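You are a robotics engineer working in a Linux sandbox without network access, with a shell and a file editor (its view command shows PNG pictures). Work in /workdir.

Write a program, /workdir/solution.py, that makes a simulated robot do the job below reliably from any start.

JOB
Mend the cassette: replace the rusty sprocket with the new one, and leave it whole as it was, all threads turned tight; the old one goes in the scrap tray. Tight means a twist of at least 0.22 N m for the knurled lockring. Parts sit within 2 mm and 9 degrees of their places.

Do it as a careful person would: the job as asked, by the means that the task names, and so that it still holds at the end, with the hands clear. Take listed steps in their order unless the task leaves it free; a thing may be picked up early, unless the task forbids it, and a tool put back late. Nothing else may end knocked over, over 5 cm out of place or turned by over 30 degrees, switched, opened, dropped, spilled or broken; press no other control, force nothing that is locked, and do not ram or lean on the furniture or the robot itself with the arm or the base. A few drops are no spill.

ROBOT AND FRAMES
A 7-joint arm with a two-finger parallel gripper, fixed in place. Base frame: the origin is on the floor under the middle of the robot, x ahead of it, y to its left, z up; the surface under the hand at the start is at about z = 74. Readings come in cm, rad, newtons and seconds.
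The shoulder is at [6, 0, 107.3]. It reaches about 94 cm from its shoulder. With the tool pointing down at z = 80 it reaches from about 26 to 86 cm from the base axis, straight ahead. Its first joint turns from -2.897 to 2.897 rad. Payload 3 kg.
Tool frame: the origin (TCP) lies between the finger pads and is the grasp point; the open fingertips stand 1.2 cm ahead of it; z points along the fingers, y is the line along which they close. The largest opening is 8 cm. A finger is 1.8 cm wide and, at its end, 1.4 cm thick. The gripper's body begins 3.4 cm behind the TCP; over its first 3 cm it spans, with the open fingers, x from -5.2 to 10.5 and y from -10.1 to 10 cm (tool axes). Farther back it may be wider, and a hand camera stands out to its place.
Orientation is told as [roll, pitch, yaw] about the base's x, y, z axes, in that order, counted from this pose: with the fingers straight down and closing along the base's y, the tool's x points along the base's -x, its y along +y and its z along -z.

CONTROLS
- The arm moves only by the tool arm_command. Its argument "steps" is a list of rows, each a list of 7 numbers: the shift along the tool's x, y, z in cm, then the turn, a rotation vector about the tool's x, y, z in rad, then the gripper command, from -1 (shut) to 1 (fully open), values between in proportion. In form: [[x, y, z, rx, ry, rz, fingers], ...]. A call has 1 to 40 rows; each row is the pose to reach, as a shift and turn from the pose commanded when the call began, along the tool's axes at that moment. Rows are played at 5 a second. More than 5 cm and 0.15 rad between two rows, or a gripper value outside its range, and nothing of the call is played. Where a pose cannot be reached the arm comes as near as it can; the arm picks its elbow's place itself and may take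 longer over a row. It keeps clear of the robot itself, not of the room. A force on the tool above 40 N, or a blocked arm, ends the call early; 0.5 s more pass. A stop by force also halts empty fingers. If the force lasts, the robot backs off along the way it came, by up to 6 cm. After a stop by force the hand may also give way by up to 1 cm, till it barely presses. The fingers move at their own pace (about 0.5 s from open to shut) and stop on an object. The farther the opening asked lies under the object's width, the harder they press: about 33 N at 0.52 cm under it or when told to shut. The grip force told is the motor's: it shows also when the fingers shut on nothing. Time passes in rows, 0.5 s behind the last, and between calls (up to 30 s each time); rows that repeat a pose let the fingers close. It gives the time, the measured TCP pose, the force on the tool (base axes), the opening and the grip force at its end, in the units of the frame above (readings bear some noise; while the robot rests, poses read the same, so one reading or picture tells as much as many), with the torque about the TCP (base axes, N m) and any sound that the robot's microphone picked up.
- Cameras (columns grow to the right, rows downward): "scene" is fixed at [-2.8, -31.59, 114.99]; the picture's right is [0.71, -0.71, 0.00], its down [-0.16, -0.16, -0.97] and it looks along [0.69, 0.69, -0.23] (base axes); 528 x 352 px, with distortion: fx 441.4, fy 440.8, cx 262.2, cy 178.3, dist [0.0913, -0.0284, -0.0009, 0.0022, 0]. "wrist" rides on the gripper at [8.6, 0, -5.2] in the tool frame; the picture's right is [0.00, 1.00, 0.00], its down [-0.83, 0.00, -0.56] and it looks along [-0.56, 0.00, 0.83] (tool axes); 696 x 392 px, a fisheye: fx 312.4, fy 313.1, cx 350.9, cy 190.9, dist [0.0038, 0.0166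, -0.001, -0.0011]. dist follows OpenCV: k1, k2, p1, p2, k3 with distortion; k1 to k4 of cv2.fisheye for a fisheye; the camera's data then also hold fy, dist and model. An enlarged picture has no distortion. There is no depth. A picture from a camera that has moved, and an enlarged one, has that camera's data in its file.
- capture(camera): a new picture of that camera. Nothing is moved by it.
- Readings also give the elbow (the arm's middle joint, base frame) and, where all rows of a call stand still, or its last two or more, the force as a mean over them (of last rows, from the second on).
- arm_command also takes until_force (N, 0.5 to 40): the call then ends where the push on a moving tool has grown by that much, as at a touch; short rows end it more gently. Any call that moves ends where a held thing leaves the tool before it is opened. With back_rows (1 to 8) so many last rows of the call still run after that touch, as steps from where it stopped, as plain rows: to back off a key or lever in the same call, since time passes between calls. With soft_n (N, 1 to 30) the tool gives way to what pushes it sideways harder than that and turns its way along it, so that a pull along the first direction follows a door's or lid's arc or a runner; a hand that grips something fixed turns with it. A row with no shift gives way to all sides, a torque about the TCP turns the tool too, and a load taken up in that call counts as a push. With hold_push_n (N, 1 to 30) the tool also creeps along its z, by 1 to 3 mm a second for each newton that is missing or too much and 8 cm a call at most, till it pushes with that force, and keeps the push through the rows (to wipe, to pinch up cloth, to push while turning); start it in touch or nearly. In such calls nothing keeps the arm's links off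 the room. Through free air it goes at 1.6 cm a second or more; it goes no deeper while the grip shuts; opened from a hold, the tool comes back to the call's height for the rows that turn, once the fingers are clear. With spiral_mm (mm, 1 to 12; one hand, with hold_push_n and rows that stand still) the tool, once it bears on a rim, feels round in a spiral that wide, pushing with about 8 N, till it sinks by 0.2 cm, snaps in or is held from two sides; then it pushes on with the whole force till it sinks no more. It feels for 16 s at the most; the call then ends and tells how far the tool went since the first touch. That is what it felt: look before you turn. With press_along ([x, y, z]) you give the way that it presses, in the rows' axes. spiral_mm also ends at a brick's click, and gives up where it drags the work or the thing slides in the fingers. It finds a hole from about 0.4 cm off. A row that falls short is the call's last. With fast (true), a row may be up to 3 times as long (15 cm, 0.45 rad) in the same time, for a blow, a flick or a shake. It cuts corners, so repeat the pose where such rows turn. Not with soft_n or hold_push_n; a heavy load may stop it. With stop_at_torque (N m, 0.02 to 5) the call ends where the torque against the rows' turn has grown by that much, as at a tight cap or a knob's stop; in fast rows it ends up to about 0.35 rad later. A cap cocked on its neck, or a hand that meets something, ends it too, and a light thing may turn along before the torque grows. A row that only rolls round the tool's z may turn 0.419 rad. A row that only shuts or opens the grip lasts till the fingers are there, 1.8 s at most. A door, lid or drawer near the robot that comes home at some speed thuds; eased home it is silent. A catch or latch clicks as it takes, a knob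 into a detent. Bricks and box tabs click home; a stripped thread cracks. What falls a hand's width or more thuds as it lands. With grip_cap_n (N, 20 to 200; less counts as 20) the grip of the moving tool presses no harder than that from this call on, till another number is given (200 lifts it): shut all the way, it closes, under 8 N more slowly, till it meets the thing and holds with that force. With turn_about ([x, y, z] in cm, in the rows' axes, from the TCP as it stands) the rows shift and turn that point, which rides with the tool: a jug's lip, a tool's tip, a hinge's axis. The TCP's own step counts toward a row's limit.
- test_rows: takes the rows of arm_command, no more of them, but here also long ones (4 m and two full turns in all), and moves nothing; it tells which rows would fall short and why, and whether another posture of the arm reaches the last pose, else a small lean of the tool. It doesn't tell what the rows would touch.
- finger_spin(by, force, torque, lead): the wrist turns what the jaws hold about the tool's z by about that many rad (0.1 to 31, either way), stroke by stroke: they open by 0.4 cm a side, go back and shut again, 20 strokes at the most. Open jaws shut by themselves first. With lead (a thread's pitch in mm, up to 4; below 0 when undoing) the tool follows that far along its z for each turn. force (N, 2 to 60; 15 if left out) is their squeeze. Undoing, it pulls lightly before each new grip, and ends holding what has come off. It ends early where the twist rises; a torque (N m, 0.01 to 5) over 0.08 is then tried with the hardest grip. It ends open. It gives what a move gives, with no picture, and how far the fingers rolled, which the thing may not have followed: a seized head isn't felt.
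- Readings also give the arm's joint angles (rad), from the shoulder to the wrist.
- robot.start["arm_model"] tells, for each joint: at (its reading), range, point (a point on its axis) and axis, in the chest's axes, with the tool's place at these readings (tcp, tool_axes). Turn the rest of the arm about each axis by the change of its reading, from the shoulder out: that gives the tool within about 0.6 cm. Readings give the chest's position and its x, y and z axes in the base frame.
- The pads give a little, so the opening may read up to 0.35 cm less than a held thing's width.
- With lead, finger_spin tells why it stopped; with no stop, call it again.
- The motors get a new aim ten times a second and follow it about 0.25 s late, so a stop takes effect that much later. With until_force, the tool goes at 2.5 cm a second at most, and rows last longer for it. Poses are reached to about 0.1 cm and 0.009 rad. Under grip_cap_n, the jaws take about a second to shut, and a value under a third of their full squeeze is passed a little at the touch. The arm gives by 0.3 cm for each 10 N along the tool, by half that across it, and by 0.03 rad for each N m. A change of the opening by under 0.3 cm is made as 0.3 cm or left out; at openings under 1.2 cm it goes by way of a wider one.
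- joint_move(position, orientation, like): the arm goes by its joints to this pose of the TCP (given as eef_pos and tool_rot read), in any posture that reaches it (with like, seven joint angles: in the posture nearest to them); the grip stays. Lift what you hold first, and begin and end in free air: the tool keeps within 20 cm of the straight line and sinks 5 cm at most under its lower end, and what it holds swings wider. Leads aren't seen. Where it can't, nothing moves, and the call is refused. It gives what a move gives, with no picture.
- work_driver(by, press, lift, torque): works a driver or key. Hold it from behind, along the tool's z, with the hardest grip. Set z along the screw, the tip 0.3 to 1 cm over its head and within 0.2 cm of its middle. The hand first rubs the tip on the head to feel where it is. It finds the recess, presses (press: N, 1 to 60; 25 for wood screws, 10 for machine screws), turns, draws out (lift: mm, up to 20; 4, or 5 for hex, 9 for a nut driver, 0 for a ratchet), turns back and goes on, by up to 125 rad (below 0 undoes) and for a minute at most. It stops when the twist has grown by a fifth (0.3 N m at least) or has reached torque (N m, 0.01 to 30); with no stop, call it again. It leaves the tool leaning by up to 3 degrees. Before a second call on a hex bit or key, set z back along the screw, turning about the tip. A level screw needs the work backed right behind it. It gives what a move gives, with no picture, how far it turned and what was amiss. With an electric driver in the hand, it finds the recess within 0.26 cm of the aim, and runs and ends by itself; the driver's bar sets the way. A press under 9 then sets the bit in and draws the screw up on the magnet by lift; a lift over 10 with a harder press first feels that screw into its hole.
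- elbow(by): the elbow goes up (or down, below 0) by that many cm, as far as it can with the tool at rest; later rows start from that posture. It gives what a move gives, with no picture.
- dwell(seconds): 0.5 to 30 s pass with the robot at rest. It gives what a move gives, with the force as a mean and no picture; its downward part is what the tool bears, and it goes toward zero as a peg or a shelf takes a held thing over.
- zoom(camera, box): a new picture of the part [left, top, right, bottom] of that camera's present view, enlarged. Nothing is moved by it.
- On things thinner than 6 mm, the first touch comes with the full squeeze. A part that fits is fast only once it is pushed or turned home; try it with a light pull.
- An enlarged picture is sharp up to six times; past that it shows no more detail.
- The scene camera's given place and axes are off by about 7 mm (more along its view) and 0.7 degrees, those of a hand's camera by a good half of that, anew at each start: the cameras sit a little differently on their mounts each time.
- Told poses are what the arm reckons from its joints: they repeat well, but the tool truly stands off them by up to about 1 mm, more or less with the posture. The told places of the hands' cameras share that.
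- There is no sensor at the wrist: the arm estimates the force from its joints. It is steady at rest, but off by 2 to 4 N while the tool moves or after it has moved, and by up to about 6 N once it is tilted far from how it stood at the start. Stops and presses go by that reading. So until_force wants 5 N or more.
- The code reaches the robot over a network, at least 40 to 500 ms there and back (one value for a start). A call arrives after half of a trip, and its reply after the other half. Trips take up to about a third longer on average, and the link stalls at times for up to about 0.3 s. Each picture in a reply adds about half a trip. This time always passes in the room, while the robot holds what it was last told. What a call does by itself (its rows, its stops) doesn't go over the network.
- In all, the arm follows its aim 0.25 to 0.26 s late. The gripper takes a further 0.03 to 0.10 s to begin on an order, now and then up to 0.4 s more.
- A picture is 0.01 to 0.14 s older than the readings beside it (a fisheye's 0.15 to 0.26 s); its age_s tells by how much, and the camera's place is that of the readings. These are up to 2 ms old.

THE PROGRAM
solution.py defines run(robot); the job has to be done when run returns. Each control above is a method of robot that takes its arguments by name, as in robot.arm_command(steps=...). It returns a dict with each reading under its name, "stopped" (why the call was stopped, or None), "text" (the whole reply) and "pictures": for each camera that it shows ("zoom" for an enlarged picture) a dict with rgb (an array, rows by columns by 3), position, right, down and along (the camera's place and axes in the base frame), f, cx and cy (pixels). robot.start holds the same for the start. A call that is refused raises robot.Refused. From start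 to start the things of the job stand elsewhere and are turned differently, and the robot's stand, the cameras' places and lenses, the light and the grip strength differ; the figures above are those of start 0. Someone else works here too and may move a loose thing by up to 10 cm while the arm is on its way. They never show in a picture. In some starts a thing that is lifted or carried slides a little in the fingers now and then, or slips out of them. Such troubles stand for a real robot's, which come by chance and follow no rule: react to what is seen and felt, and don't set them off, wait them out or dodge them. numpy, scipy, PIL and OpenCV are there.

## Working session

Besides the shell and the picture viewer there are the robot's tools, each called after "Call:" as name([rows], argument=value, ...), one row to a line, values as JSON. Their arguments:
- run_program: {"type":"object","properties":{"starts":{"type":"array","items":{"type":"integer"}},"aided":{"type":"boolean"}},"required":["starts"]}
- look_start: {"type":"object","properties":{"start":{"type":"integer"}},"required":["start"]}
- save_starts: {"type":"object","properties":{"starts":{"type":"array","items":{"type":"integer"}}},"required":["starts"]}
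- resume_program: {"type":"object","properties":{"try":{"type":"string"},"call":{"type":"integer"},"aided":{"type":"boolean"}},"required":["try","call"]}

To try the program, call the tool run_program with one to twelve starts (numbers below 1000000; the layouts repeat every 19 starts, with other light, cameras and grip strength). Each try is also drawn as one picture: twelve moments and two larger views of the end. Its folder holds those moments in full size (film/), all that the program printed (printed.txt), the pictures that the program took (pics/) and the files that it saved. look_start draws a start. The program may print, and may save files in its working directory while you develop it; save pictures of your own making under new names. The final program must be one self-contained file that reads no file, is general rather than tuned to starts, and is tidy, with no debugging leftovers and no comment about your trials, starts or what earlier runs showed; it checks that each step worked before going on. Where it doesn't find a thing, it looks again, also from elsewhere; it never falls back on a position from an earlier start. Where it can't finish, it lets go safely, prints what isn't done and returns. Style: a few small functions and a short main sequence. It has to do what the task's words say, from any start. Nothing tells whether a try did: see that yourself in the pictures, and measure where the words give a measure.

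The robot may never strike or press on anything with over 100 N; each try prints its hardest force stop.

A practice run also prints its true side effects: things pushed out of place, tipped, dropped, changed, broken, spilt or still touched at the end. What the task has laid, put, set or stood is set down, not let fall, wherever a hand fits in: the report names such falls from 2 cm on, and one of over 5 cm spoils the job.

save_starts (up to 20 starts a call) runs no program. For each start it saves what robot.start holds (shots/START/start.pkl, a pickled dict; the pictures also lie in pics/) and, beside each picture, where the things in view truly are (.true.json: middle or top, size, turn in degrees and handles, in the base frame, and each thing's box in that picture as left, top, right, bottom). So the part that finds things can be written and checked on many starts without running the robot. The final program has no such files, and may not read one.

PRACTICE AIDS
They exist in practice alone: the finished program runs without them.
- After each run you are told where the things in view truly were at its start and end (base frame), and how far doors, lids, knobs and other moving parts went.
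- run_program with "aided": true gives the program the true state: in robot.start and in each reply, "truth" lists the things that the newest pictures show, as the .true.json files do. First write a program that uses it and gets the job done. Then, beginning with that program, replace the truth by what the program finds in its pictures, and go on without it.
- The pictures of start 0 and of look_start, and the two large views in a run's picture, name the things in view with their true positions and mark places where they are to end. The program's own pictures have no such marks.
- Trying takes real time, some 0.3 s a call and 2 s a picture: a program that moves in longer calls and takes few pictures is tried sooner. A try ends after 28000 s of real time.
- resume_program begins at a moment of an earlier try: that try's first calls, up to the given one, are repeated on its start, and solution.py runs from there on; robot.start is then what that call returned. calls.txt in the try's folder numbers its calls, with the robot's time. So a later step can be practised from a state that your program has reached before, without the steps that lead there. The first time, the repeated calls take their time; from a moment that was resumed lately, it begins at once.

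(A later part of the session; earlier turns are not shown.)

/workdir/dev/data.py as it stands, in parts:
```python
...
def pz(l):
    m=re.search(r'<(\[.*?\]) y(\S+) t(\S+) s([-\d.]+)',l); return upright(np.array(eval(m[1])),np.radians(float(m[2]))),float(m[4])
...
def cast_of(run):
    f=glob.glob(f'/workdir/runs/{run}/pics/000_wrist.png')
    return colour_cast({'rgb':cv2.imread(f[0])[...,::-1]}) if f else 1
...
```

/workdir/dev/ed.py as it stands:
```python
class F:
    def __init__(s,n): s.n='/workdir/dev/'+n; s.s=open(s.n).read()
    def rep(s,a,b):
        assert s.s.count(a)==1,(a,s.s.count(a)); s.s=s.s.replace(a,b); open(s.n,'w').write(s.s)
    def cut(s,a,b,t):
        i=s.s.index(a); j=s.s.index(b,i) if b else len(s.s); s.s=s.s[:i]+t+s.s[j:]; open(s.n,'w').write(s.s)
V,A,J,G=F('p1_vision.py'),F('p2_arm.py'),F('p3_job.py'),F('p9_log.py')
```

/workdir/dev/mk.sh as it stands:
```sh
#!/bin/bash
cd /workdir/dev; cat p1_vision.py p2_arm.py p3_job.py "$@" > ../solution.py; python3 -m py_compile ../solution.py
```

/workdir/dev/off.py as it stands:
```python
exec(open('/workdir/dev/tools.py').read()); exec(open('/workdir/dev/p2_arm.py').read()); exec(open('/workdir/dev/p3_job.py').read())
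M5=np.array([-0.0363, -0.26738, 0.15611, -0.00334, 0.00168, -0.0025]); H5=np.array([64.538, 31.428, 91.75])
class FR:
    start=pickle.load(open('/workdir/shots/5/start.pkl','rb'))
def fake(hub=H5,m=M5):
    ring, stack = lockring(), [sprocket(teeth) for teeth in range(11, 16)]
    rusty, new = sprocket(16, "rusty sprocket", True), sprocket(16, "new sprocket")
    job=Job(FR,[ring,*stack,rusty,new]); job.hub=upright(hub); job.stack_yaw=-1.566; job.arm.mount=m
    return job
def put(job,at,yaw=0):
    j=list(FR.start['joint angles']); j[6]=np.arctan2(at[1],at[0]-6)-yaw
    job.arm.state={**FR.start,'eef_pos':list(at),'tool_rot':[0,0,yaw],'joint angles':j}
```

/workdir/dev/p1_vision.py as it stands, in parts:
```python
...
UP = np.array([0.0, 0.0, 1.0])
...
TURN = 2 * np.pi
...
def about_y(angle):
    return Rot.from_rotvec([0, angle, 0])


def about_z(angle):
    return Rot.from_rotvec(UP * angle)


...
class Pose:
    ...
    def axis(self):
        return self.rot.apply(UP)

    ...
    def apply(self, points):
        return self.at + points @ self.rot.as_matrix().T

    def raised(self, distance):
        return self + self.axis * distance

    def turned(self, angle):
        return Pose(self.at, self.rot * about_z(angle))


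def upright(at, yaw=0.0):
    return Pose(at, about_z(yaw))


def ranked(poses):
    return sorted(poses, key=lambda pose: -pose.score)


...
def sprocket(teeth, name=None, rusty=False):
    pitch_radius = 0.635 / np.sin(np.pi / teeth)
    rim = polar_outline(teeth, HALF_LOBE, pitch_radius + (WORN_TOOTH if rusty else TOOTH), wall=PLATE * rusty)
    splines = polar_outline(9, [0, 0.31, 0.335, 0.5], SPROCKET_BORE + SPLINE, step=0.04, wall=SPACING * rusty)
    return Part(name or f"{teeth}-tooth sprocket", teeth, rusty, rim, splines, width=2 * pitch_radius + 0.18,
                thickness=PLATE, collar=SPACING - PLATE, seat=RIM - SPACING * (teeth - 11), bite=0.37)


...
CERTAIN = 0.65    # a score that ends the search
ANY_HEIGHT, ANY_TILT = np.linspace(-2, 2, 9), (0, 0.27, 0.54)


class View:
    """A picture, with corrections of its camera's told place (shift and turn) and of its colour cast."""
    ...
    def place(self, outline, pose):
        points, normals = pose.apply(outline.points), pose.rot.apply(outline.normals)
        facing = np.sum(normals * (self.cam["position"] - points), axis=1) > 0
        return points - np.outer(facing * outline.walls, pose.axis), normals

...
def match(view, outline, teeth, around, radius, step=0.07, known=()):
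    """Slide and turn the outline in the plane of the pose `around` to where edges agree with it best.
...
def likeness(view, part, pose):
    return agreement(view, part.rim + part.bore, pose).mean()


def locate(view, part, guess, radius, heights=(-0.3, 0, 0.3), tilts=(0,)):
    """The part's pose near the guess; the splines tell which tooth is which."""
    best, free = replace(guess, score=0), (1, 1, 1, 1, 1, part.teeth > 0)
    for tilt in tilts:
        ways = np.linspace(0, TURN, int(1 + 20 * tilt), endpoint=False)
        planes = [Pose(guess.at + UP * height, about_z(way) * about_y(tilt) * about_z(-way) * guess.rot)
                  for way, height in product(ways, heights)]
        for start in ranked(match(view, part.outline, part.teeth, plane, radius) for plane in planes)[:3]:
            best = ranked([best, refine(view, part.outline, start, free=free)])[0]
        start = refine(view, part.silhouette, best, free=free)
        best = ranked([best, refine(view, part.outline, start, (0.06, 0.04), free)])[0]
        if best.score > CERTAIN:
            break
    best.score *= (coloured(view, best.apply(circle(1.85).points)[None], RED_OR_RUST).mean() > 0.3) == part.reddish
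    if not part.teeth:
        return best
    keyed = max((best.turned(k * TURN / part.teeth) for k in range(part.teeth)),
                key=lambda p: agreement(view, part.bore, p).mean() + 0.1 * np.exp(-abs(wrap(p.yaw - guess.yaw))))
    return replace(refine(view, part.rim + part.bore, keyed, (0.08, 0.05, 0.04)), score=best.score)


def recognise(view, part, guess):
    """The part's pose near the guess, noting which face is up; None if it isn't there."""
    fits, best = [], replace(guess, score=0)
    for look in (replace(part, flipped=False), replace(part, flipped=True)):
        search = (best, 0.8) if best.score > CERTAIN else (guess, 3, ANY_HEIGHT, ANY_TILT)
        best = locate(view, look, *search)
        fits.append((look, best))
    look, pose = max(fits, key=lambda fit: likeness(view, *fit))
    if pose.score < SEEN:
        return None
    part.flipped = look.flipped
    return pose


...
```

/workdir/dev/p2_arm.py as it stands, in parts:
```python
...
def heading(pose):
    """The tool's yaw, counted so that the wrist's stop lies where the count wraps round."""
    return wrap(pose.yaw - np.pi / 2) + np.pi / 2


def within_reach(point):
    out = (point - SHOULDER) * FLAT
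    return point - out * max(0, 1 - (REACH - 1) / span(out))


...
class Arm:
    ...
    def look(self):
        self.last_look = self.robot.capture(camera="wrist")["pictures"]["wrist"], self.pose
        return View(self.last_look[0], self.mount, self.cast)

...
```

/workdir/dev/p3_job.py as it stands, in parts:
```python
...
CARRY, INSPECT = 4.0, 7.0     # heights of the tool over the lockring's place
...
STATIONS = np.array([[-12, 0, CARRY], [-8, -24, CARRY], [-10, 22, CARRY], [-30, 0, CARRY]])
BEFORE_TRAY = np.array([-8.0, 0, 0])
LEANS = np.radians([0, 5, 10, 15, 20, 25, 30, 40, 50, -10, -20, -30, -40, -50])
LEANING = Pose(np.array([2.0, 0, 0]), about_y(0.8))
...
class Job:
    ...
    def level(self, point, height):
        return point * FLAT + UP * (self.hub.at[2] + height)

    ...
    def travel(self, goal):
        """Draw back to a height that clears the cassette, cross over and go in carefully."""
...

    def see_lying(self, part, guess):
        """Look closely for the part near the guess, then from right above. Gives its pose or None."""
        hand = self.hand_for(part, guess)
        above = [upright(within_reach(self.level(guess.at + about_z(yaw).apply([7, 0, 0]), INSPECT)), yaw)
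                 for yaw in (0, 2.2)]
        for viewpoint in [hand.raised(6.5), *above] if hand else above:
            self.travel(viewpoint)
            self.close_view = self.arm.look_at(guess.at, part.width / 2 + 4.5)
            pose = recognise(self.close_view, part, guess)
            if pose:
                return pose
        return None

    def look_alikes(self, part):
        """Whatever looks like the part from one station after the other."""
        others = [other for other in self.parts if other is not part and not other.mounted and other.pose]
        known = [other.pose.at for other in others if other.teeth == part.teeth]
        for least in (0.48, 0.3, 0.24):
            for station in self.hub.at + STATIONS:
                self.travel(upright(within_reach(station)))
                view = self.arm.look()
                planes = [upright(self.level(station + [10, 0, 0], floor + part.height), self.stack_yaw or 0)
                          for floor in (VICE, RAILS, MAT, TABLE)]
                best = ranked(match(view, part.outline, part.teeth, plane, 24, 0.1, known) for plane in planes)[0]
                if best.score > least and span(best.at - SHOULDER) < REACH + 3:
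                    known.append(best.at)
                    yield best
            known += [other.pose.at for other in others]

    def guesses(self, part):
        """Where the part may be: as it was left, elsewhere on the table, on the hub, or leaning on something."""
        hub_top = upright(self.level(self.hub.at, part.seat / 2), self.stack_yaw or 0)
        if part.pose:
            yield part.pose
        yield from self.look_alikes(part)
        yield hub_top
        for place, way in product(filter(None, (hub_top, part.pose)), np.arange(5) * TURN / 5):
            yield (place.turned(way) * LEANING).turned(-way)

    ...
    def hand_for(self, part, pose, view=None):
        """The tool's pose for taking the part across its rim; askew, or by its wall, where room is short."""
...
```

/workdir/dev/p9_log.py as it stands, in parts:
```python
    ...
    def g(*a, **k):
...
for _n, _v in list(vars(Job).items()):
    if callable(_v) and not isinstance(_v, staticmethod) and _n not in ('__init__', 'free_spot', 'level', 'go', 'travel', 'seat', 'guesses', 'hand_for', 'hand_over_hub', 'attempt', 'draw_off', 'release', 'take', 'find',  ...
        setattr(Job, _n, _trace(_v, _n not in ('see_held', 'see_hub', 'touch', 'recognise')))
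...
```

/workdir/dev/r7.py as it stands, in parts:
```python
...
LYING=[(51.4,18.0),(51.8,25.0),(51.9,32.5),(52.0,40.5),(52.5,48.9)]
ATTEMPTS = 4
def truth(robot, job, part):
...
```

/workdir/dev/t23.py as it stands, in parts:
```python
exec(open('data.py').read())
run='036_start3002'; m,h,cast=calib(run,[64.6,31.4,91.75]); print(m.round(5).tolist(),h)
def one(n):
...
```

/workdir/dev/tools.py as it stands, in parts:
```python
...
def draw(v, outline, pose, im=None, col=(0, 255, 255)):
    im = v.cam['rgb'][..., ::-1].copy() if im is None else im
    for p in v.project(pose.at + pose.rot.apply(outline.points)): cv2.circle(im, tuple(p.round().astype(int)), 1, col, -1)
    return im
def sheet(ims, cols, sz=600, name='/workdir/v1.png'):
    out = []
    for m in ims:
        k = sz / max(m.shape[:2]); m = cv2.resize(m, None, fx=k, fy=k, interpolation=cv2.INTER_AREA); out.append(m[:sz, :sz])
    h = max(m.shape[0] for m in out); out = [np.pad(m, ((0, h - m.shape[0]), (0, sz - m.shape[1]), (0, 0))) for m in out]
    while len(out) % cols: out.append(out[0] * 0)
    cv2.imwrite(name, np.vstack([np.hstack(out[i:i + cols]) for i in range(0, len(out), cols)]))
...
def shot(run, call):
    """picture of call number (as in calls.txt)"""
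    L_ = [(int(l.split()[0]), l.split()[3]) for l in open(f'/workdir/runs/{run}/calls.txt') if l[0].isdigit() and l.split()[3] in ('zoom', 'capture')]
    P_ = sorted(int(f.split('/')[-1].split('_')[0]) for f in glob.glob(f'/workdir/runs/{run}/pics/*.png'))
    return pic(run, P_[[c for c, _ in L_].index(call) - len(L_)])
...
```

```bash
cd /workdir/dev; cp old5/solution_036.py ../solution.py; grep -E 'RES|!!' ../runs/039_start3002/log.txt | cut -c1-130
```

```text
  49  681.6  !! Retry in see_held: the 15-tooth sprocket does not sit well in the fingers
  50  685.6   !! Retry in park: stopped in row 12: the held thing left the tool; the commanded pose is now the measured one
  67  729.0  !! Retry in see_held: the 15-tooth sprocket does not sit well in the fingers
  86  766.1 RES 15 ([-0.2, -1.3, -1.0], 48) True calls 3-85 333s then ([-0.1, 0.0, 5.8], 0)
 153 1026.2  !! Retry in see_held: the 15-tooth sprocket does not sit well in the fingers
 176 1081.4 RES 15 ([0.5, 0.6, -1.0], 42) True calls 92-175 413s then ([0.0, 0.0, 5.8], 1)
 196 1122.9 RES 15 ([-0.6, 0.5, -1.2], 39) True calls 182-195 46s then ([-0.1, 0.1, 6.0], 1)
 220 1170.5 RES 13 ([-12.7, 9.1, -16.2], 0) True calls 206-219 25s then ([-0.1, 0.1, 6.0], 0)
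 259 1261.6 RES 13 ([-0.1, 0.0, -2.8], 0) True calls 226-258 104s then ([-0.1, 0.0, 5.8], 1)
 328 1521.0 RES 13 ([0.5, -0.3, -1.2], 44) True calls 265-327 338s then ([-0.2, 0.1, 6.0], 6)
 333 1535.0   !! Retry in set_down: stopped in row 38: the held thing left the tool; the commanded pose is now the measured one
```

```bash
cd /workdir/dev; sed -i 's/if job.holds(last): job.park(last)/if job.holds(last): job.attempt(lambda p: job.holds(p) and job.park(p), last)/; s/job.go(upright(job.hub.at + at, 0.17), rest=2)/job.arm.move(upright(job.hub.at + at, 0.17), rest=2)/' r7.py; cat > r8.py <<'E'
DROPS=[(1,(0,0,5)),(1,(0.6,0,4)),(1,(-0.3,0.3,6)),(0,(0,0,4)),(0,(0.5,0,5)),(0,(0,0.6,4)),(0,(0,0,6)),(0,(-0.3,-0.3,3))]
E
./mk.sh r2.py r7.py r8.py p9_log.py
```

```text
(no output)
```

Call:
resume_program(try="038_start3002", call=480, aided=true)

```text
start 3002: the program ran to its end; ended at 2602 s after 246 calls; force stops 0; side effects: none; picture: runs/040_start3002/film.png
truly, at the start (base frame, cm): new sprocket middle [70.6, 14.4, 76.4], turned -90.0 degrees; fifteen tooth sprocket middle [64.6, 31.4, 88.9], turned -90.0 degrees; fourteen tooth sprocket middle [64.6, 31.4, 89.4], turned -90.0 degrees; thirteen tooth sprocket middle [64.6, 31.4, 89.8], turned -90.0 degrees; twelve tooth sprocket middle [64.6, 31.4, 90.3], turned -90.0 degrees; eleven tooth sprocket middle [64.6, 31.4, 90.8], turned -90.0 degrees; knurled lockring middle [64.6, 31.4, 91.2], turned -90.0 degrees; rusty sprocket middle [64.6, 31.4, 88.4], turned -90.0 degrees; scrap tray top [57.6, 7.4, 75.8], turned 90.0 degrees; rear hub in its axle vice middle [64.6, 31.4, 83.7], turned -90.0 degrees
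truly, at the end (base frame, cm): new sprocket middle [64.6, 31.4, 88.4], turned -89.0 degrees; fifteen tooth sprocket middle [65.1, 34.4, 89.5], turned 171.0 degrees; fourteen tooth sprocket middle [52.5, 48.9, 75.6], turned -100.0 degrees; thirteen tooth sprocket middle [52.0, 40.5, 75.6], turned -102.0 degrees; twelve tooth sprocket middle [51.9, 32.5, 75.6], turned -99.0 degrees; eleven tooth sprocket middle [51.8, 25.0, 75.6], turned -100.0 degrees; knurled lockring middle [51.4, 18.0, 76.0], turned 90.0 degrees; rusty sprocket middle [57.8, 7.4, 76.0], turned -100.0 degrees; scrap tray top [57.6, 7.4, 75.8], turned 90.0 degrees; rear hub in its axle vice middle [64.6, 31.4, 83.7], turned -90.0 degrees; cassette work board middle [64.6, 31.4, 75.1], turned -90.0 degrees; cassette leaflet middle [92.4, 30.7, 87.3], turned -91.0 degrees; scrap tray middle [57.6, 7.4, 76.8], turned -90.0 degrees
get, 15-tooth sprocket: the 15-tooth sprocket is not in sight
get, 15-tooth sprocket: the 15-tooth sprocket is not in sight
get, 15-tooth sprocket: the hand did not get where it was sent
get, 15-tooth sprocket: the hand did not get where it was sent
 [246, 2601.7]
```

```bash
cd /workdir/dev; cp old5/solution_036.py ../solution.py; grep -E 'RES|!!' ../runs/040_start3002/log.txt | cut -c1-130; grep -m1 'stops so far' ../runs/040_start3002/log.txt | cut -c1-200; grep -c 'passed its limit' ../runs/040_start3002/log.txt
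```

```text
 246 2601.7 RES 15 ([0.4, 3.0, -2.2], 54) False calls 3-245 1815s then ([0.4, 3.0, -2.2], 54)
   1 1236.5    . dwell {'seconds': 0.5} [65.11, 31.79, 101.72] [0.0, 0.005, 0.166] F[-1.1, -0.3, 0.2] Tz0.15 op0.79 g0.1 stops so far: 1, the hardest at 40 N
0
```

```bash
cd /workdir/dev; awk '$1>=38 && $1<=56' ../runs/040_start3002/log.txt | grep -v flipped | sed 's/stops so far.*40 N//; s/F\[.*g0.[0-9]//' | cut -c1-5,14-150; grep -m2 'out of reach' ../runs/040_start3002/log.txt | sed 's/stops so far.*40 N//' | cut -c1-260; python3 - <<'E'
exec(open('tools.py').read())
ns=[int(l.split()[0]) for l in open('/workdir/runs/040_start3002/log.txt') if 'locate' in l and 'flipped' not in l and int(l.split()[0])>=40][:9]
print(ns); sheet([shot('040_start3002',n+480)['rgb'][...,::-1].copy() for n in ns[::3]],3,420)
E
```

```text
  38    . 18  [60.55, 37.08, 98.86] [0.002, -0.007, 2.204]  
  39  locate -> <[64.79, 31.02, 89.52] y-92.2 t20.0 s0.47> 15-  like 0.49
  39 ee_lying 15-tooth sprocket <[64.67, 29.4, 90.45] y-89.7 t45.8 s0.00>
  40    . 9  [64.7, 24.92, 96.42] [0.0, -0.625, 1.574]  
  41  locate -> <[65.27, 31.01, 90.08] y-47.4 t34.0 s0.34> 15-  like 0.43
  42    . 14  [71.61, 29.38, 98.77] [-0.002, -0.005, -0.002]  
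  43  locate -> <[64.36, 31.04, 89.63] y-84.0 t25.1 s0.42> 15-  like 0.47
  44    . 18  [60.56, 35.08, 98.79] [0.0, 0.0, 2.201]  
  45  locate -> <[64.76, 30.92, 89.65] y-91.7 t26.9 s0.41> 15-  like 0.45
  45 ee_lying 15-tooth sprocket <[66.56, 30.79, 90.45] y-95.0 t45.8 s0.00>
  46    . 20  [70.31, 29.34, 96.7] [0.112, 0.536, -0.157]  
  47  locate -> <[64.91, 31.09, 89.59] y-93.9 t21.6 s0.41> 15-  like 0.47
  48    . 7  [73.56, 30.78, 98.76] [0.005, 0.0, 0.0]  
  49  locate -> <[64.85, 31.18, 89.47] y-93.2 t16.4 s0.42> 15-  like 0.48
  50    . 18  [62.41, 36.41, 98.71] [0.0, 0.005, 2.203]  
  51  locate -> <[66.59, 30.82, 90.26] y-98.7 t42.4 s0.39> 15-  like 0.35
  51 ee_lying 15-tooth sprocket <[65.83, 33.02, 90.45] y-79.5 t45.8 s0.00>
  52    . 12  [67.44, 35.58, 97.3] [-0.054, 0.363, 0.878]  
  53  locate -> <[64.71, 31.59, 90.61] y-73.2 t20.9 s0.37> 15-  like 0.44
  54    . 9  [72.82, 33.03, 98.74] [0.004, 0.0, -0.002]  
  55  locate -> <[64.89, 31.5, 89.47] y-72.4 t14.6 s0.40> 15-  like 0.49
  56    . 18  [61.66, 38.62, 98.81] [0.002, 0.0, 2.201]  
 230 2541.0    . 18  [54.96, 44.06, 95.77] [0.002, -0.003, 0.0] F[-1.2, 0.7, 0.6] Tz0.24 op7.99 g0.1 out of reach, approached as far as the arm can: row 13 (row 13: joint 1 at its end (1 is at the shoulder); short by 0.7 cm and 0.0 rad) | 
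 243 2598.5    . 18  [55.03, 43.94, 95.77] [-0.003, 0.0, 0.004] F[-0.1, 0.6, 1.1] Tz0.25 op7.99 g0.0 out of reach, approached as far as the arm can: row 13 (row 13: joint 1 at its end (1 is at the shoulder); short by 0.8 cm and 0.0 rad) | 
[41, 43, 45, 47, 49, 51, 53, 55, 57]
```

View /workdir/v1.png

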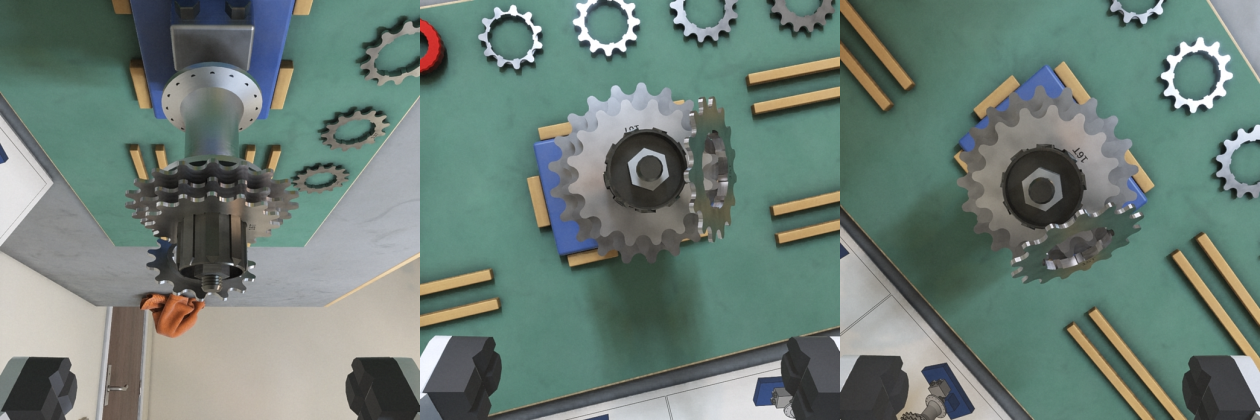

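```bash
cd /workdir/dev; cat > /tmp/e.py <<'E'
import sys; sys.path.insert(0,'/workdir/dev')
from ed import *
J.cut("    def see_lying(self, part, guess):","            self.travel(viewpoint)",'''    def viewpoints(self, part, guess):
        """Facing a part that leans; else close by it, then with the camera right above it."""
        if guess.tilt > 0.6:
            facing = heading(upright(guess.at, np.arctan2(-guess.axis[1], -guess.axis[0])))
            return [upright(within_reach(self.level(guess.at, INSPECT)), np.clip(facing, -0.9, 3.5))]
        hand = self.hand_for(part, guess)
        above = [upright(within_reach(self.level(guess.at + about_z(yaw).apply([7, 0, 0]), INSPECT)), yaw)
                 for yaw in (0, 2.2)]
        return [hand.raised(6.5), *above] if hand else above

    def see_lying(self, part, guess):
        """Look for the part near the guess. Gives its pose or None."""
        for viewpoint in self.viewpoints(part, guess):
''')
J.rep("np.arange(5) * TURN / 5):\n            yield (place.turned(way) * LEANING).turned(-way)","np.arange(6) * TURN / 6):\n            yield (upright(place.at, way) * LEANING).turned(place.yaw - way)")
G.rep("'look_alikes')","'look_alikes', 'viewpoints')")
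E
python3 /tmp/e.py; sed -i 's/^ATTEMPTS = 4/ATTEMPTS = 3/' r7.py; ./mk.sh r2.py r7.py r8.py p9_log.py
```

```text
(no output)
```

Call:
resume_program(try="038_start3002", call=480, aided=true)

```text
start 3002: the program ran to its end; ended at 2148 s after 196 calls; force stops 0; side effects: none; picture: runs/041_start3002/film.png
truly, at the start (base frame, cm): new sprocket middle [70.6, 14.4, 76.4], turned -90.0 degrees; fifteen tooth sprocket middle [64.6, 31.4, 88.9], turned -90.0 degrees; fourteen tooth sprocket middle [64.6, 31.4, 89.4], turned -90.0 degrees; thirteen tooth sprocket middle [64.6, 31.4, 89.8], turned -90.0 degrees; twelve tooth sprocket middle [64.6, 31.4, 90.3], turned -90.0 degrees; eleven tooth sprocket middle [64.6, 31.4, 90.8], turned -90.0 degrees; knurled lockring middle [64.6, 31.4, 91.2], turned -90.0 degrees; rusty sprocket middle [64.6, 31.4, 88.4], turned -90.0 degrees; scrap tray top [57.6, 7.4, 75.8], turned 90.0 degrees; rear hub in its axle vice middle [64.6, 31.4, 83.7], turned -90.0 degrees
truly, at the end (base frame, cm): new sprocket middle [64.6, 31.4, 88.4], turned -89.0 degrees; fifteen tooth sprocket middle [65.1, 34.4, 89.5], turned 171.0 degrees; fourteen tooth sprocket middle [52.5, 48.9, 75.6], turned -100.0 degrees; thirteen tooth sprocket middle [52.0, 40.5, 75.6], turned -102.0 degrees; twelve tooth sprocket middle [51.9, 32.5, 75.6], turned -99.0 degrees; eleven tooth sprocket middle [51.8, 25.0, 75.6], turned -100.0 degrees; knurled lockring middle [51.4, 18.0, 76.0], turned 90.0 degrees; rusty sprocket middle [57.8, 7.4, 76.0], turned -100.0 degrees; scrap tray top [57.6, 7.4, 75.8], turned 90.0 degrees; rear hub in its axle vice middle [64.6, 31.4, 83.7], turned -90.0 degrees; cassette work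 board middle [64.6, 31.4, 75.1], turned -90.0 degrees; cassette leaflet middle [92.4, 30.7, 87.3], turned -91.0 degrees; scrap tray middle [57.6, 7.4, 76.8], turned -90.0 degrees
get, 15-tooth sprocket: the 15-tooth sprocket is not in sight
get, 15-tooth sprocket: the 15-tooth sprocket is not in sight
get, 15-tooth sprocket: the 15-tooth sprocket is not in sight
 [196, 2148.1]
```

```bash
cd /workdir/dev; cp old5/solution_036.py ../solution.py; grep -E 'RES|!!' ../runs/041_start3002/log.txt | cut -c1-130; grep -c 'passed its limit' ../runs/041_start3002/log.txt
```

```text
 196 2148.1 RES 15 ([0.4, 3.0, -2.2], 54) False calls 3-195 1169s then ([0.4, 3.0, -2.2], 54)
0
```

```bash
cd /workdir/dev; awk '$1>=43 && $1<=49' ../runs/041_start3002/log.txt | sed 's/stops so far.*40 N//; s/F\[.*g0.[0-9]//' | cut -c1-5,13-120; python3 - <<'E'
exec(open('tools.py').read())
sheet([shot('041_start3002',n+480)['rgb'][...,::-1].copy() for n in (45,47,49)],3,500)
E
```

```text
  43   locate -> <[65.21, 34.4, 90.54] y-72.6 t47.7 s0.33> 15-  like 0.38
  43   locate -> <[65.17, 34.39, 90.48] y-72.6 t47.5 s0.33> 15- flipped like 0.32
  43 see_lying 15-tooth sprocket <[63.66, 33.13, 90.45] y-99.3 t45.8 s0.00>
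  44     . 16  [64.71, 33.14, 98.73] [0.0, -0.007, 1.295]  
  45     . 18  [63.62, 33.12, 98.79] [0.002, -0.005, -0.893]  
  46   locate -> <[65.06, 33.86, 89.23] y-90.1 t48.8 s0.35> 15-  like 0.36
  46   locate -> <[65.03, 33.87, 89.28] y-54.8 t48.1 s0.35> 15- flipped like 0.36
  46 see_lying 15-tooth sprocket <[62.66, 31.4, 90.45] y-89.8 t45.8 s0.00>
  47     . 9  [62.65, 31.37, 98.77] [-0.002, 0.001, -0.002]  
  48   locate -> <[61.55, 31.41, 90.52] y-107.7 t65.3 s0.39> 15-  like 0.42
  48   locate -> <[61.54, 31.4, 90.54] y-107.8 t65.2 s0.39> 15- flipped like 0.40
  48 see_lying 15-tooth sprocket <[63.66, 29.66, 90.45] y-80.0 t45.8 s0.00>
  49     . 10  [63.66, 29.68, 98.78] [0.002, 0.005, 1.049]  Traceback (most recent call last):
  File "<stdin>", line 2, in <module>
  File "<string>", line 26, in shot
ValueError: 525 is not in list
```

View /workdir/v1.png

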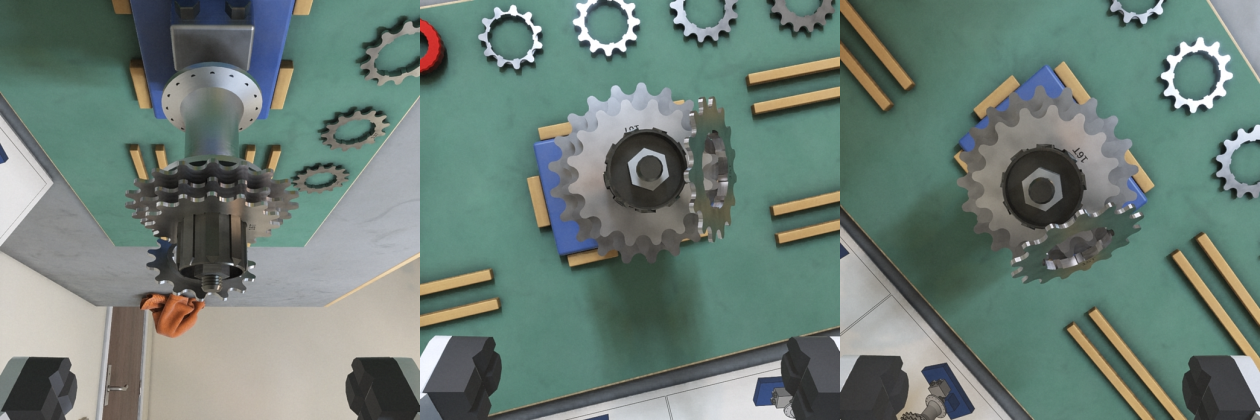

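```bash
cd /workdir/dev; cat > t25.py <<'E'
exec(open('data.py').read())
m=np.array([0.04562, -0.11278, -0.10914, 0.00128, -0.00432, -0.00169]); cast=cast_of('036_start3002'); part=sprocket(15); ims=[]
w=np.arctan2(3,.4); true=Pose(np.array([65.1,34.55,89.65]),about_z(w)*about_y(np.radians(54))*about_z(-w))
for n in (43,46):
    v=View(shot('041_start3002',n+480),m,cast)
    for f in (False,True):
        p=replace(part,flipped=f); r=locate(v,p,true,1,(-.4,0,.4),(0,.15,.3)); print(n,f,sh(r),r.axis.round(2),round(likeness(v,p,r),2),round(match(v,p.outline,0,r,.2).score,2))
        if f: ims.append(draw(v,p.rim+p.bore,r))
sheet(ims,2,640)
E
python3 t25.py
```

```text
43 False [65.235 34.603 89.602] yaw 35.9 tilt 54.0 sc 0.74 [0.13 0.8  0.59] 0.81 0.61
43 True [65.231 34.603 89.594] yaw -2.5 tilt 54.1 sc 0.74 [0.13 0.8  0.59] 0.55 0.59
46 False [65.229 34.561 89.596] yaw 35.7 tilt 54.3 sc 0.88 [0.14 0.8  0.58] 0.92 0.74
46 True [65.227 34.562 89.6  ] yaw 13.4 tilt 54.3 sc 0.88 [0.14 0.8  0.58] 0.64 0.74
```

View /workdir/v1.png

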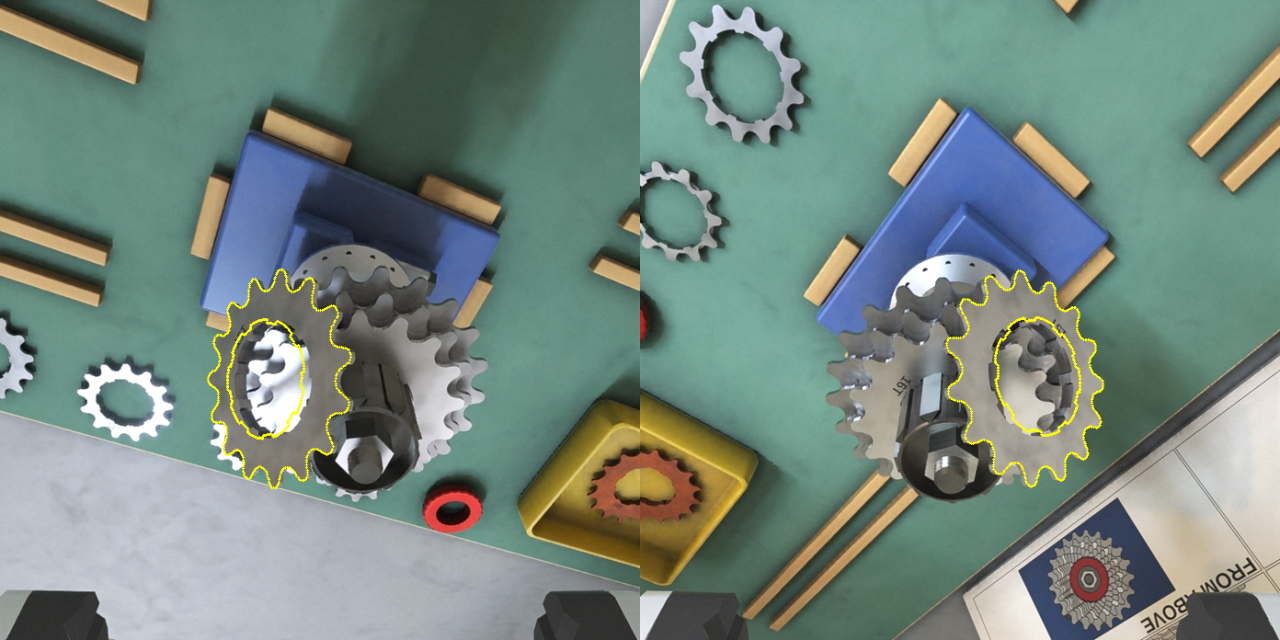

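```bash
cd /workdir/dev; cat > /tmp/e.py <<'E'
import sys; sys.path.insert(0,'/workdir/dev')
from ed import *
V.rep('''        planes = [Pose(guess.at + UP * height, about_z(way) * about_y(tilt) * about_z(-way) * guess.rot)
''','''        planes = [guess * Pose(UP * height, about_z(way) * about_y(tilt) * about_z(-way))
''')
V.rep('''def recognise(view, part, guess):''','''def search(view, part, guess):
    """Locate the part from a rough guess; a doubtful fit gets a finer second pass."""
    rough = locate(view, part, guess, 3, np.linspace(-2, 2, 9), (0, 0.27, 0.54))
    if rough.score > CERTAIN:
        return rough
    return ranked([rough, locate(view, part, rough, 1.2, np.linspace(-0.6, 0.6, 5), (0.15, 0.3))])[0]


def recognise(view, part, guess):''')
V.rep('''        search = (best, 0.8) if best.score > CERTAIN else (guess, 3, ANY_HEIGHT, ANY_TILT)
        best = locate(view, look, *search)
''','''        best = locate(view, look, best, 0.8) if best.score > CERTAIN else search(view, look, guess)
''')
V.rep("ANY_HEIGHT, ANY_TILT = np.linspace(-2, 2, 9), (0, 0.27, 0.54)\n","")
E
python3 /tmp/e.py; cat > t25.py <<'E'
exec(open('data.py').read())
m=np.array([0.04562, -0.11278, -0.10914, 0.00128, -0.00432, -0.00169]); cast=cast_of('036_start3002'); top=np.array([64.659,31.395,90.45])
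jobs=[]
for l in open('/workdir/runs/041_start3002/log.txt'):
    if 'see_lying' in l: g=pz(l)[0]; steep='t45' in l
    if 'locate' in l and 'flipped' not in l and int(l.split()[0])<53:
        w=np.arctan2(*(g.at-top)[1::-1]); jobs.append((int(l.split()[0]),(upright(top,w)*LEANING).turned(-1.57-w) if steep else g))
def one(j):
    cv2.setNumThreads(1); t=time.time()
    return f'{j[0]} {sh(search(View(shot("041_start3002",j[0]+480),m,cast),sprocket(15),j[1]))} {time.time()-t:.0f}s'
print(*Pool(2).map(one,jobs),sep='\n')
E
timeout 550 python3 t25.py
```

```text
5 [63.092 31.918 88.946] yaw -93.3 tilt 26.5 sc 0.38 7s
7 [64.574 31.104 89.467] yaw -113.6 tilt 15.2 sc 0.45 7s
9 [64.87  31.1   89.551] yaw -93.9 tilt 21.6 sc 0.45 7s
35 [63.685 31.301 90.63 ] yaw -90.9 tilt 11.6 sc 0.42 7s
37 [64.205 31.411 89.604] yaw -105.9 tilt 23.1 sc 0.43 6s
39 [64.858 31.084 89.545] yaw -93.7 tilt 20.5 sc 0.45 6s
41 [66.572 31.449 90.214] yaw -71.9 tilt 76.7 sc 0.38 7s
43 [65.233 34.602 89.601] yaw -55.1 tilt 54.0 sc 0.75 2s
46 [65.228 34.562 89.598] yaw -54.9 tilt 54.3 sc 0.87 5s
48 [62.876 31.244 89.783] yaw -79.1 tilt 72.5 sc 0.41 7s
50 [63.818 30.241 90.515] yaw -97.0 tilt 60.7 sc 0.40 7s
52 [65.232 30.039 90.477] yaw -111.1 tilt 62.2 sc 0.38 7s
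```

```bash
cd /workdir/dev; sed -i 's/^ATTEMPTS = 3/ATTEMPTS = 4/' r7.py; ./mk.sh r2.py r7.py r8.py p9_log.py
```

```text
(no output)
```

Call:
resume_program(try="038_start3002", call=480, aided=true)

```text
start 3002: the program ran to its end; ended at 2401 s after 236 calls; force stops 0; side effects: none; picture: runs/042_start3002/film.png
truly, at the start (base frame, cm): new sprocket middle [70.6, 14.4, 76.4], turned -90.0 degrees; fifteen tooth sprocket middle [64.6, 31.4, 88.9], turned -90.0 degrees; fourteen tooth sprocket middle [64.6, 31.4, 89.4], turned -90.0 degrees; thirteen tooth sprocket middle [64.6, 31.4, 89.8], turned -90.0 degrees; twelve tooth sprocket middle [64.6, 31.4, 90.3], turned -90.0 degrees; eleven tooth sprocket middle [64.6, 31.4, 90.8], turned -90.0 degrees; knurled lockring middle [64.6, 31.4, 91.2], turned -90.0 degrees; rusty sprocket middle [64.6, 31.4, 88.4], turned -90.0 degrees; scrap tray top [57.6, 7.4, 75.8], turned 90.0 degrees; rear hub in its axle vice middle [64.6, 31.4, 83.7], turned -90.0 degrees
truly, at the end (base frame, cm): new sprocket middle [64.6, 31.4, 88.4], turned -89.0 degrees; fifteen tooth sprocket middle [69.2, 36.7, 76.7], turned 131.0 degrees; fourteen tooth sprocket middle [52.5, 48.9, 75.6], turned -100.0 degrees; thirteen tooth sprocket middle [52.0, 40.5, 75.6], turned -102.0 degrees; twelve tooth sprocket middle [51.9, 32.5, 75.6], turned -99.0 degrees; eleven tooth sprocket middle [51.8, 25.0, 75.6], turned -100.0 degrees; knurled lockring middle [51.4, 18.0, 76.0], turned 90.0 degrees; rusty sprocket middle [57.8, 7.4, 76.0], turned -100.0 degrees; scrap tray top [57.6, 7.4, 75.8], turned 90.0 degrees; rear hub in its axle vice middle [64.6, 31.4, 83.7], turned -90.0 degrees; cassette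 work board middle [64.6, 31.4, 75.1], turned -90.0 degrees; cassette leaflet middle [92.4, 30.7, 87.3], turned -91.0 degrees; scrap tray middle [57.6, 7.4, 76.8], turned -90.0 degrees
get, 15-tooth sprocket: the fingers missed the 15-tooth sprocket
get, 15-tooth sprocket: the 15-tooth sprocket is not in sight
get, 15-tooth sprocket: the 15-tooth sprocket is not in sight
get, 15-tooth sprocket: the 15-tooth sprocket is not in sight
 [236, 2400.9]
```

```bash
cd /workdir/dev; cp old5/solution_036.py ../solution.py; grep -E 'RES|!!' ../runs/042_start3002/log.txt | cut -c1-130; grep -c 'passed its limit' ../runs/042_start3002/log.txt
```

```text
  50 1420.3  !! Retry in grip: the fingers missed the 15-tooth sprocket
 236 2400.9 RES 15 ([0.4, 3.0, -2.2], 54) False calls 3-235 1508s then ([4.5, 5.3, -15.0], 26)
0
```

```bash
cd /workdir/dev; awk '$1>=43 && $1<=50' ../runs/042_start3002/log.txt | grep -v locate | sed 's/stops so far.*40 N//' | cut -c1-5,13-190; awk '$1>=52 && $1<=115' ../runs/042_start3002/log.txt | grep -E 'see_lying|match' | cut -c1-5,13-100 | awk 'NR<=14 || /see_lying/'; python3 - <<'E'
exec(open('tools.py').read())
ns=sorted({int(l.split()[0]) for l in open('/workdir/runs/042_start3002/log.txt') if 'match' in l and int(l.split()[0])>=52})[:4]
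print(ns); sheet([shot('042_start3002',n+480)['rgb'][...,::-1].copy() for n in ns[:3]],3,520)
E
```

```text
  43  recognise -> <[65.24, 34.64, 89.59] y-55.1 t54.0 s0.73>
  43 grip 15-tooth sprocket <[65.24, 34.64, 89.59] y-55.1 t54.0 s0.73>
  44     . 14  [64.57, 39.5, 95.79] [-0.003, 0.696, 1.689] F[0.1, 1.1, 2.4] Tz0.07 op7.18 g0.0 
  45     . 14 {'until_force': 12} [65.14, 35.75, 91.33] [0.0, 0.698, 1.703] F[-0.5, 1.9, 4.3] Tz-0.01 op7.18 g0.0 
  46  match -> <[65.17, 34.62, 89.61] y-55.1 t54.0 s0.62>
  47     . 5 {'until_force': 8} [65.25, 34.83, 90.18] [0.0, 0.698, 1.695] F[-0.7, 1.2, 4.3] Tz0.02 op7.18 g0.0 
  48     . 2  [65.2, 34.78, 90.19] [0.002, 0.698, 1.695] F[-0.2, 0.7, 4.0] Tz-0.04 op0.0 g27.2 heard: thud | 
  49     . 2  [65.2, 34.78, 90.19] [0.002, 0.698, 1.695] F[-0.3, 0.7, 4.0] Tz-0.03 op0.79 g0.0 
  50     . 4  [64.9, 36.73, 92.48] [0.0, 0.698, 1.695] F[-0.5, -0.5, 2.5] Tz0.06 op0.79 g0.1 
  50  !! Retry in grip: the fingers missed the 15-tooth sprocket
  50 empty_hand 15-tooth sprocket
  52 see_lying 15-tooth sprocket <[65.24, 34.64, 89.59] y-55.1 t54.0 s0.73>
  57 match -> <[56.77, 8.47, 77.47] y-94.5 t0.0 s0.27>
  57 match -> <[57.17, 7.67, 76.68] y-94.5 t0.0 s0.36>
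  57 match -> <[52.87, 48.95, 75.88] y-80.1 t0.0 s0.33>
  57 match -> <[53.27, 49.95, 74.47] y-80.1 t0.0 s0.35>
  59 match -> <[57.16, 7.55, 77.47] y-89.7 t0.0 s0.25>
  59 match -> <[57.36, 7.25, 76.68] y-94.5 t0.0 s0.31>
  59 match -> <[58.16, 7.15, 75.88] y-80.1 t0.0 s0.33>
  59 match -> <[58.76, 7.36, 74.47] y-82.5 t0.0 s0.26>
  61 match -> <[51.88, 48.83, 77.47] y-89.7 t0.0 s0.19>
  61 match -> <[52.18, 48.64, 76.68] y-89.7 t0.0 s0.25>
  61 match -> <[52.38, 48.54, 75.88] y-89.7 t0.0 s0.32>
  61 match -> <[53.08, 48.34, 74.47] y-84.9 t0.0 s0.35>
  63 match -> <[56.37, 8.45, 77.47] y-82.5 t0.0 s0.31>
  79 see_lying 15-tooth sprocket <[64.66, 31.4, 90.45] y-89.7 t0.0 s0.00>
  85 see_lying 15-tooth sprocket <[66.66, 31.4, 90.45] y-89.8 t45.8 s0.00>
  87 see_lying 15-tooth sprocket <[65.66, 33.13, 90.45] y-80.0 t45.8 s0.00>
  89 see_lying 15-tooth sprocket <[63.66, 33.13, 90.45] y-99.3 t45.8 s0.00>
  92 see_lying 15-tooth sprocket <[62.66, 31.4, 90.45] y-89.8 t45.8 s0.00>
  94 see_lying 15-tooth sprocket <[63.66, 29.66, 90.45] y-80.0 t45.8 s0.00>
  96 see_lying 15-tooth sprocket <[65.66, 29.66, 90.45] y-99.3 t45.8 s0.00>
  98 see_lying 15-tooth sprocket <[67.24, 34.64, 89.59] y-64.1 t45.8 s0.00>
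 100 see_lying 15-tooth sprocket <[66.24, 36.37, 89.59] y-48.1 t45.8 s0.00>
 102 see_lying 15-tooth sprocket <[64.24, 36.37, 89.59] y-53.0 t45.8 s0.00>
 105 see_lying 15-tooth sprocket <[63.24, 34.64, 89.59] y-64.1 t45.8 s0.00>
 107 see_lying 15-tooth sprocket <[64.24, 32.9, 89.59] y-48.1 t45.8 s0.00>
 109 see_lying 15-tooth sprocket <[66.24, 32.9, 89.59] y-53.0 t45.8 s0.00>
 113 see_lying 15-tooth sprocket <[65.24, 34.64, 89.59] y-55.1 t54.0 s0.73>
[57, 59, 61, 63]
```

View /workdir/v1.png

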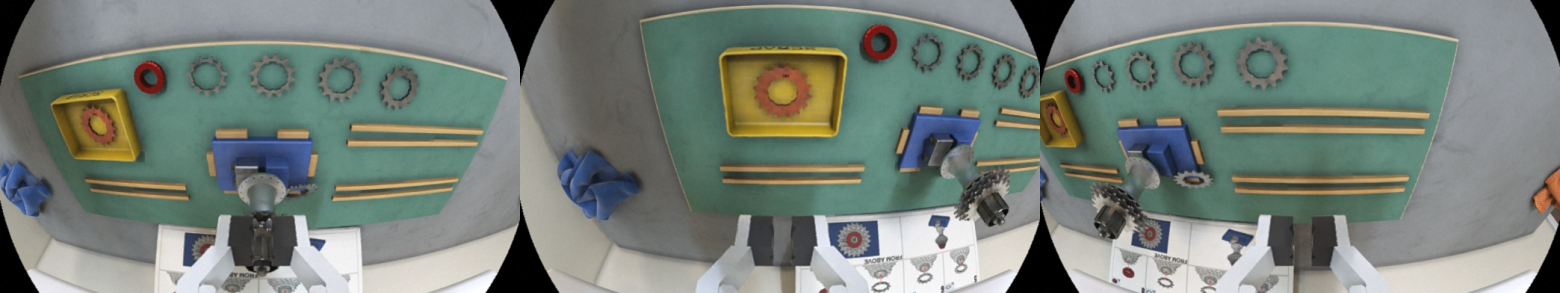

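```bash
cd /workdir/dev; cat > /tmp/e.py <<'E'
import sys; sys.path.insert(0,'/workdir/dev')
from ed import *
J.rep('''            for station in self.hub.at + STATIONS:
                self.travel(upright(within_reach(station)))
                view = self.arm.look()
                planes = [upright(self.level(station + [10, 0, 0], floor + part.height), self.stack_yaw or 0)
''','''            for station in [*map(upright, STATIONS), *FAR_SIDE]:
                self.travel(upright(within_reach(self.hub.at + station.at), station.yaw))
                view, ahead = self.arm.look(), self.hub.at + station.apply([10, 0, 0])
                planes = [upright(self.level(ahead, floor + part.height), self.stack_yaw or 0)
''')
J.rep("BEFORE_TRAY = ","FAR_SIDE = [upright(np.array([4, side, INSPECT]), 3.0) for side in (6, -6)]\nBEFORE_TRAY = ")
E
python3 /tmp/e.py; ./mk.sh r2.py r7.py r8.py p9_log.py
```

```text
(no output)
```

Call:
resume_program(try="042_start3002", call=555, aided=true)

```text
start 3002: the program ran to its end; ended at 1838 s after 84 calls; force stops 0; side effects: none; picture: runs/043_start3002/film.png
truly, at the start (base frame, cm): new sprocket middle [70.6, 14.4, 76.4], turned -90.0 degrees; fifteen tooth sprocket middle [64.6, 31.4, 88.9], turned -90.0 degrees; fourteen tooth sprocket middle [64.6, 31.4, 89.4], turned -90.0 degrees; thirteen tooth sprocket middle [64.6, 31.4, 89.8], turned -90.0 degrees; twelve tooth sprocket middle [64.6, 31.4, 90.3], turned -90.0 degrees; eleven tooth sprocket middle [64.6, 31.4, 90.8], turned -90.0 degrees; knurled lockring middle [64.6, 31.4, 91.2], turned -90.0 degrees; rusty sprocket middle [64.6, 31.4, 88.4], turned -90.0 degrees; scrap tray top [57.6, 7.4, 75.8], turned 90.0 degrees; rear hub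 in its axle vice middle [64.6, 31.4, 83.7], turned -90.0 degrees
truly, at the end (base frame, cm): new sprocket middle [64.6, 31.4, 88.4], turned -89.0 degrees; fifteen tooth sprocket middle [69.2, 36.7, 76.7], turned 131.0 degrees; fourteen tooth sprocket middle [52.5, 48.9, 75.6], turned -100.0 degrees; thirteen tooth sprocket middle [52.0, 40.5, 75.6], turned -102.0 degrees; twelve tooth sprocket middle [51.9, 32.5, 75.6], turned -99.0 degrees; eleven tooth sprocket middle [51.8, 25.0, 75.6], turned -100.0 degrees; knurled lockring middle [51.4, 18.0, 76.0], turned 90.0 degrees; rusty sprocket middle [57.8, 7.4, 76.0], turned -100.0 degrees; scrap tray top [57.6, 7.4, 75.8], turned 90.0 degrees; rear hub in its axle vice middle [64.6, 31.4, 83.7], turned -90.0 degrees; cassette work board middle [64.6, 31.4, 75.1], turned -90.0 degrees; cassette leaflet middle [92.4, 30.7, 87.3], turned -91.0 degrees; scrap tray middle [57.6, 7.4, 76.8], turned -90.0 degrees
get, 15-tooth sprocket: the hand did not get where it was sent
get, 15-tooth sprocket: the hand did not get where it was sent
get, 15-tooth sprocket: the hand did not get where it was sent
get, 15-tooth sprocket: the hand did not get where it was sent
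 [84, 1837.3]
```

```bash
cd /workdir/dev; cp old5/solution_036.py ../solution.py; grep -E 'RES|!!' ../runs/043_start3002/log.txt | cut -c1-130; grep -c 'passed its limit' ../runs/043_start3002/log.txt
```

```text
  20 1569.5  !! Retry in see_lying: the hand did not get where it was sent
  41 1659.2  !! Retry in see_lying: the hand did not get where it was sent
  61 1748.5  !! Retry in see_lying: the hand did not get where it was sent
  81 1835.2  !! Retry in see_lying: the hand did not get where it was sent
  84 1837.3 RES 15 ([4.5, 5.3, -15.0], 26) False calls 3-83 428s then ([4.5, 5.3, -15.0], 26)
0
```

```bash
cd /workdir/dev; awk '$1>=18 && $1<=22' ../runs/043_start3002/log.txt | grep -v locate | sed 's/stops so far.*40 N//' | cut -c1-5,13-330
```

```text
  18    . 24  [68.66, 37.44, 98.8] [0.0, 0.002, 3.001] F[-0.6, 0.3, 0.7] Tz0.2 op7.99 g0.1 
  19 match -> <[69.57, 36.76, 77.47] y-84.9 t0.0 s0.71>
  19 match -> <[69.37, 36.76, 76.68] y-84.9 t0.0 s0.73>
  19 match -> <[69.07, 36.86, 75.88] y-84.9 t0.0 s0.68>
  19 match -> <[51.81, 49.77, 74.47] y-80.1 t0.0 s0.50>
  19 see_lying 15-tooth sprocket <[69.37, 36.76, 76.68] y-84.9 t0.0 s0.73>
  20     . 7  [71.42, 39.09, 97.59] [0.039, -0.161, -3.006] F[0.1, 0.0, 0.5] Tz-0.02 op7.99 g0.0 out of reach, approached as far as the arm can: row 3 (row 3: the arm is stretched; short by 0.6 cm and 0.052 rad) | 
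  20  !! Retry in see_lying: the hand did not get where it was sent
  20 empty_hand 15-tooth sprocket
  21     . 2  [71.46, 39.08, 97.61] [0.037, -0.161, -3.006] F[0.1, 0.0, 0.9] Tz0.02 op7.99 g0.0 
  22     . 4  [71.43, 38.95, 97.98] [0.039, -0.16, -3.005] F[-0.8, 0.0, 1.3] Tz0.1 op7.99 g0.0 out of reach, approached as far as the arm can: row 1 (row 1: the arm is stretched; short by 0.4 cm and 0.0 rad) | 
  22 see_lying 15-tooth sprocket <[64.66, 31.4, 90.45] y-89.7 t0.0 s0.00>
```

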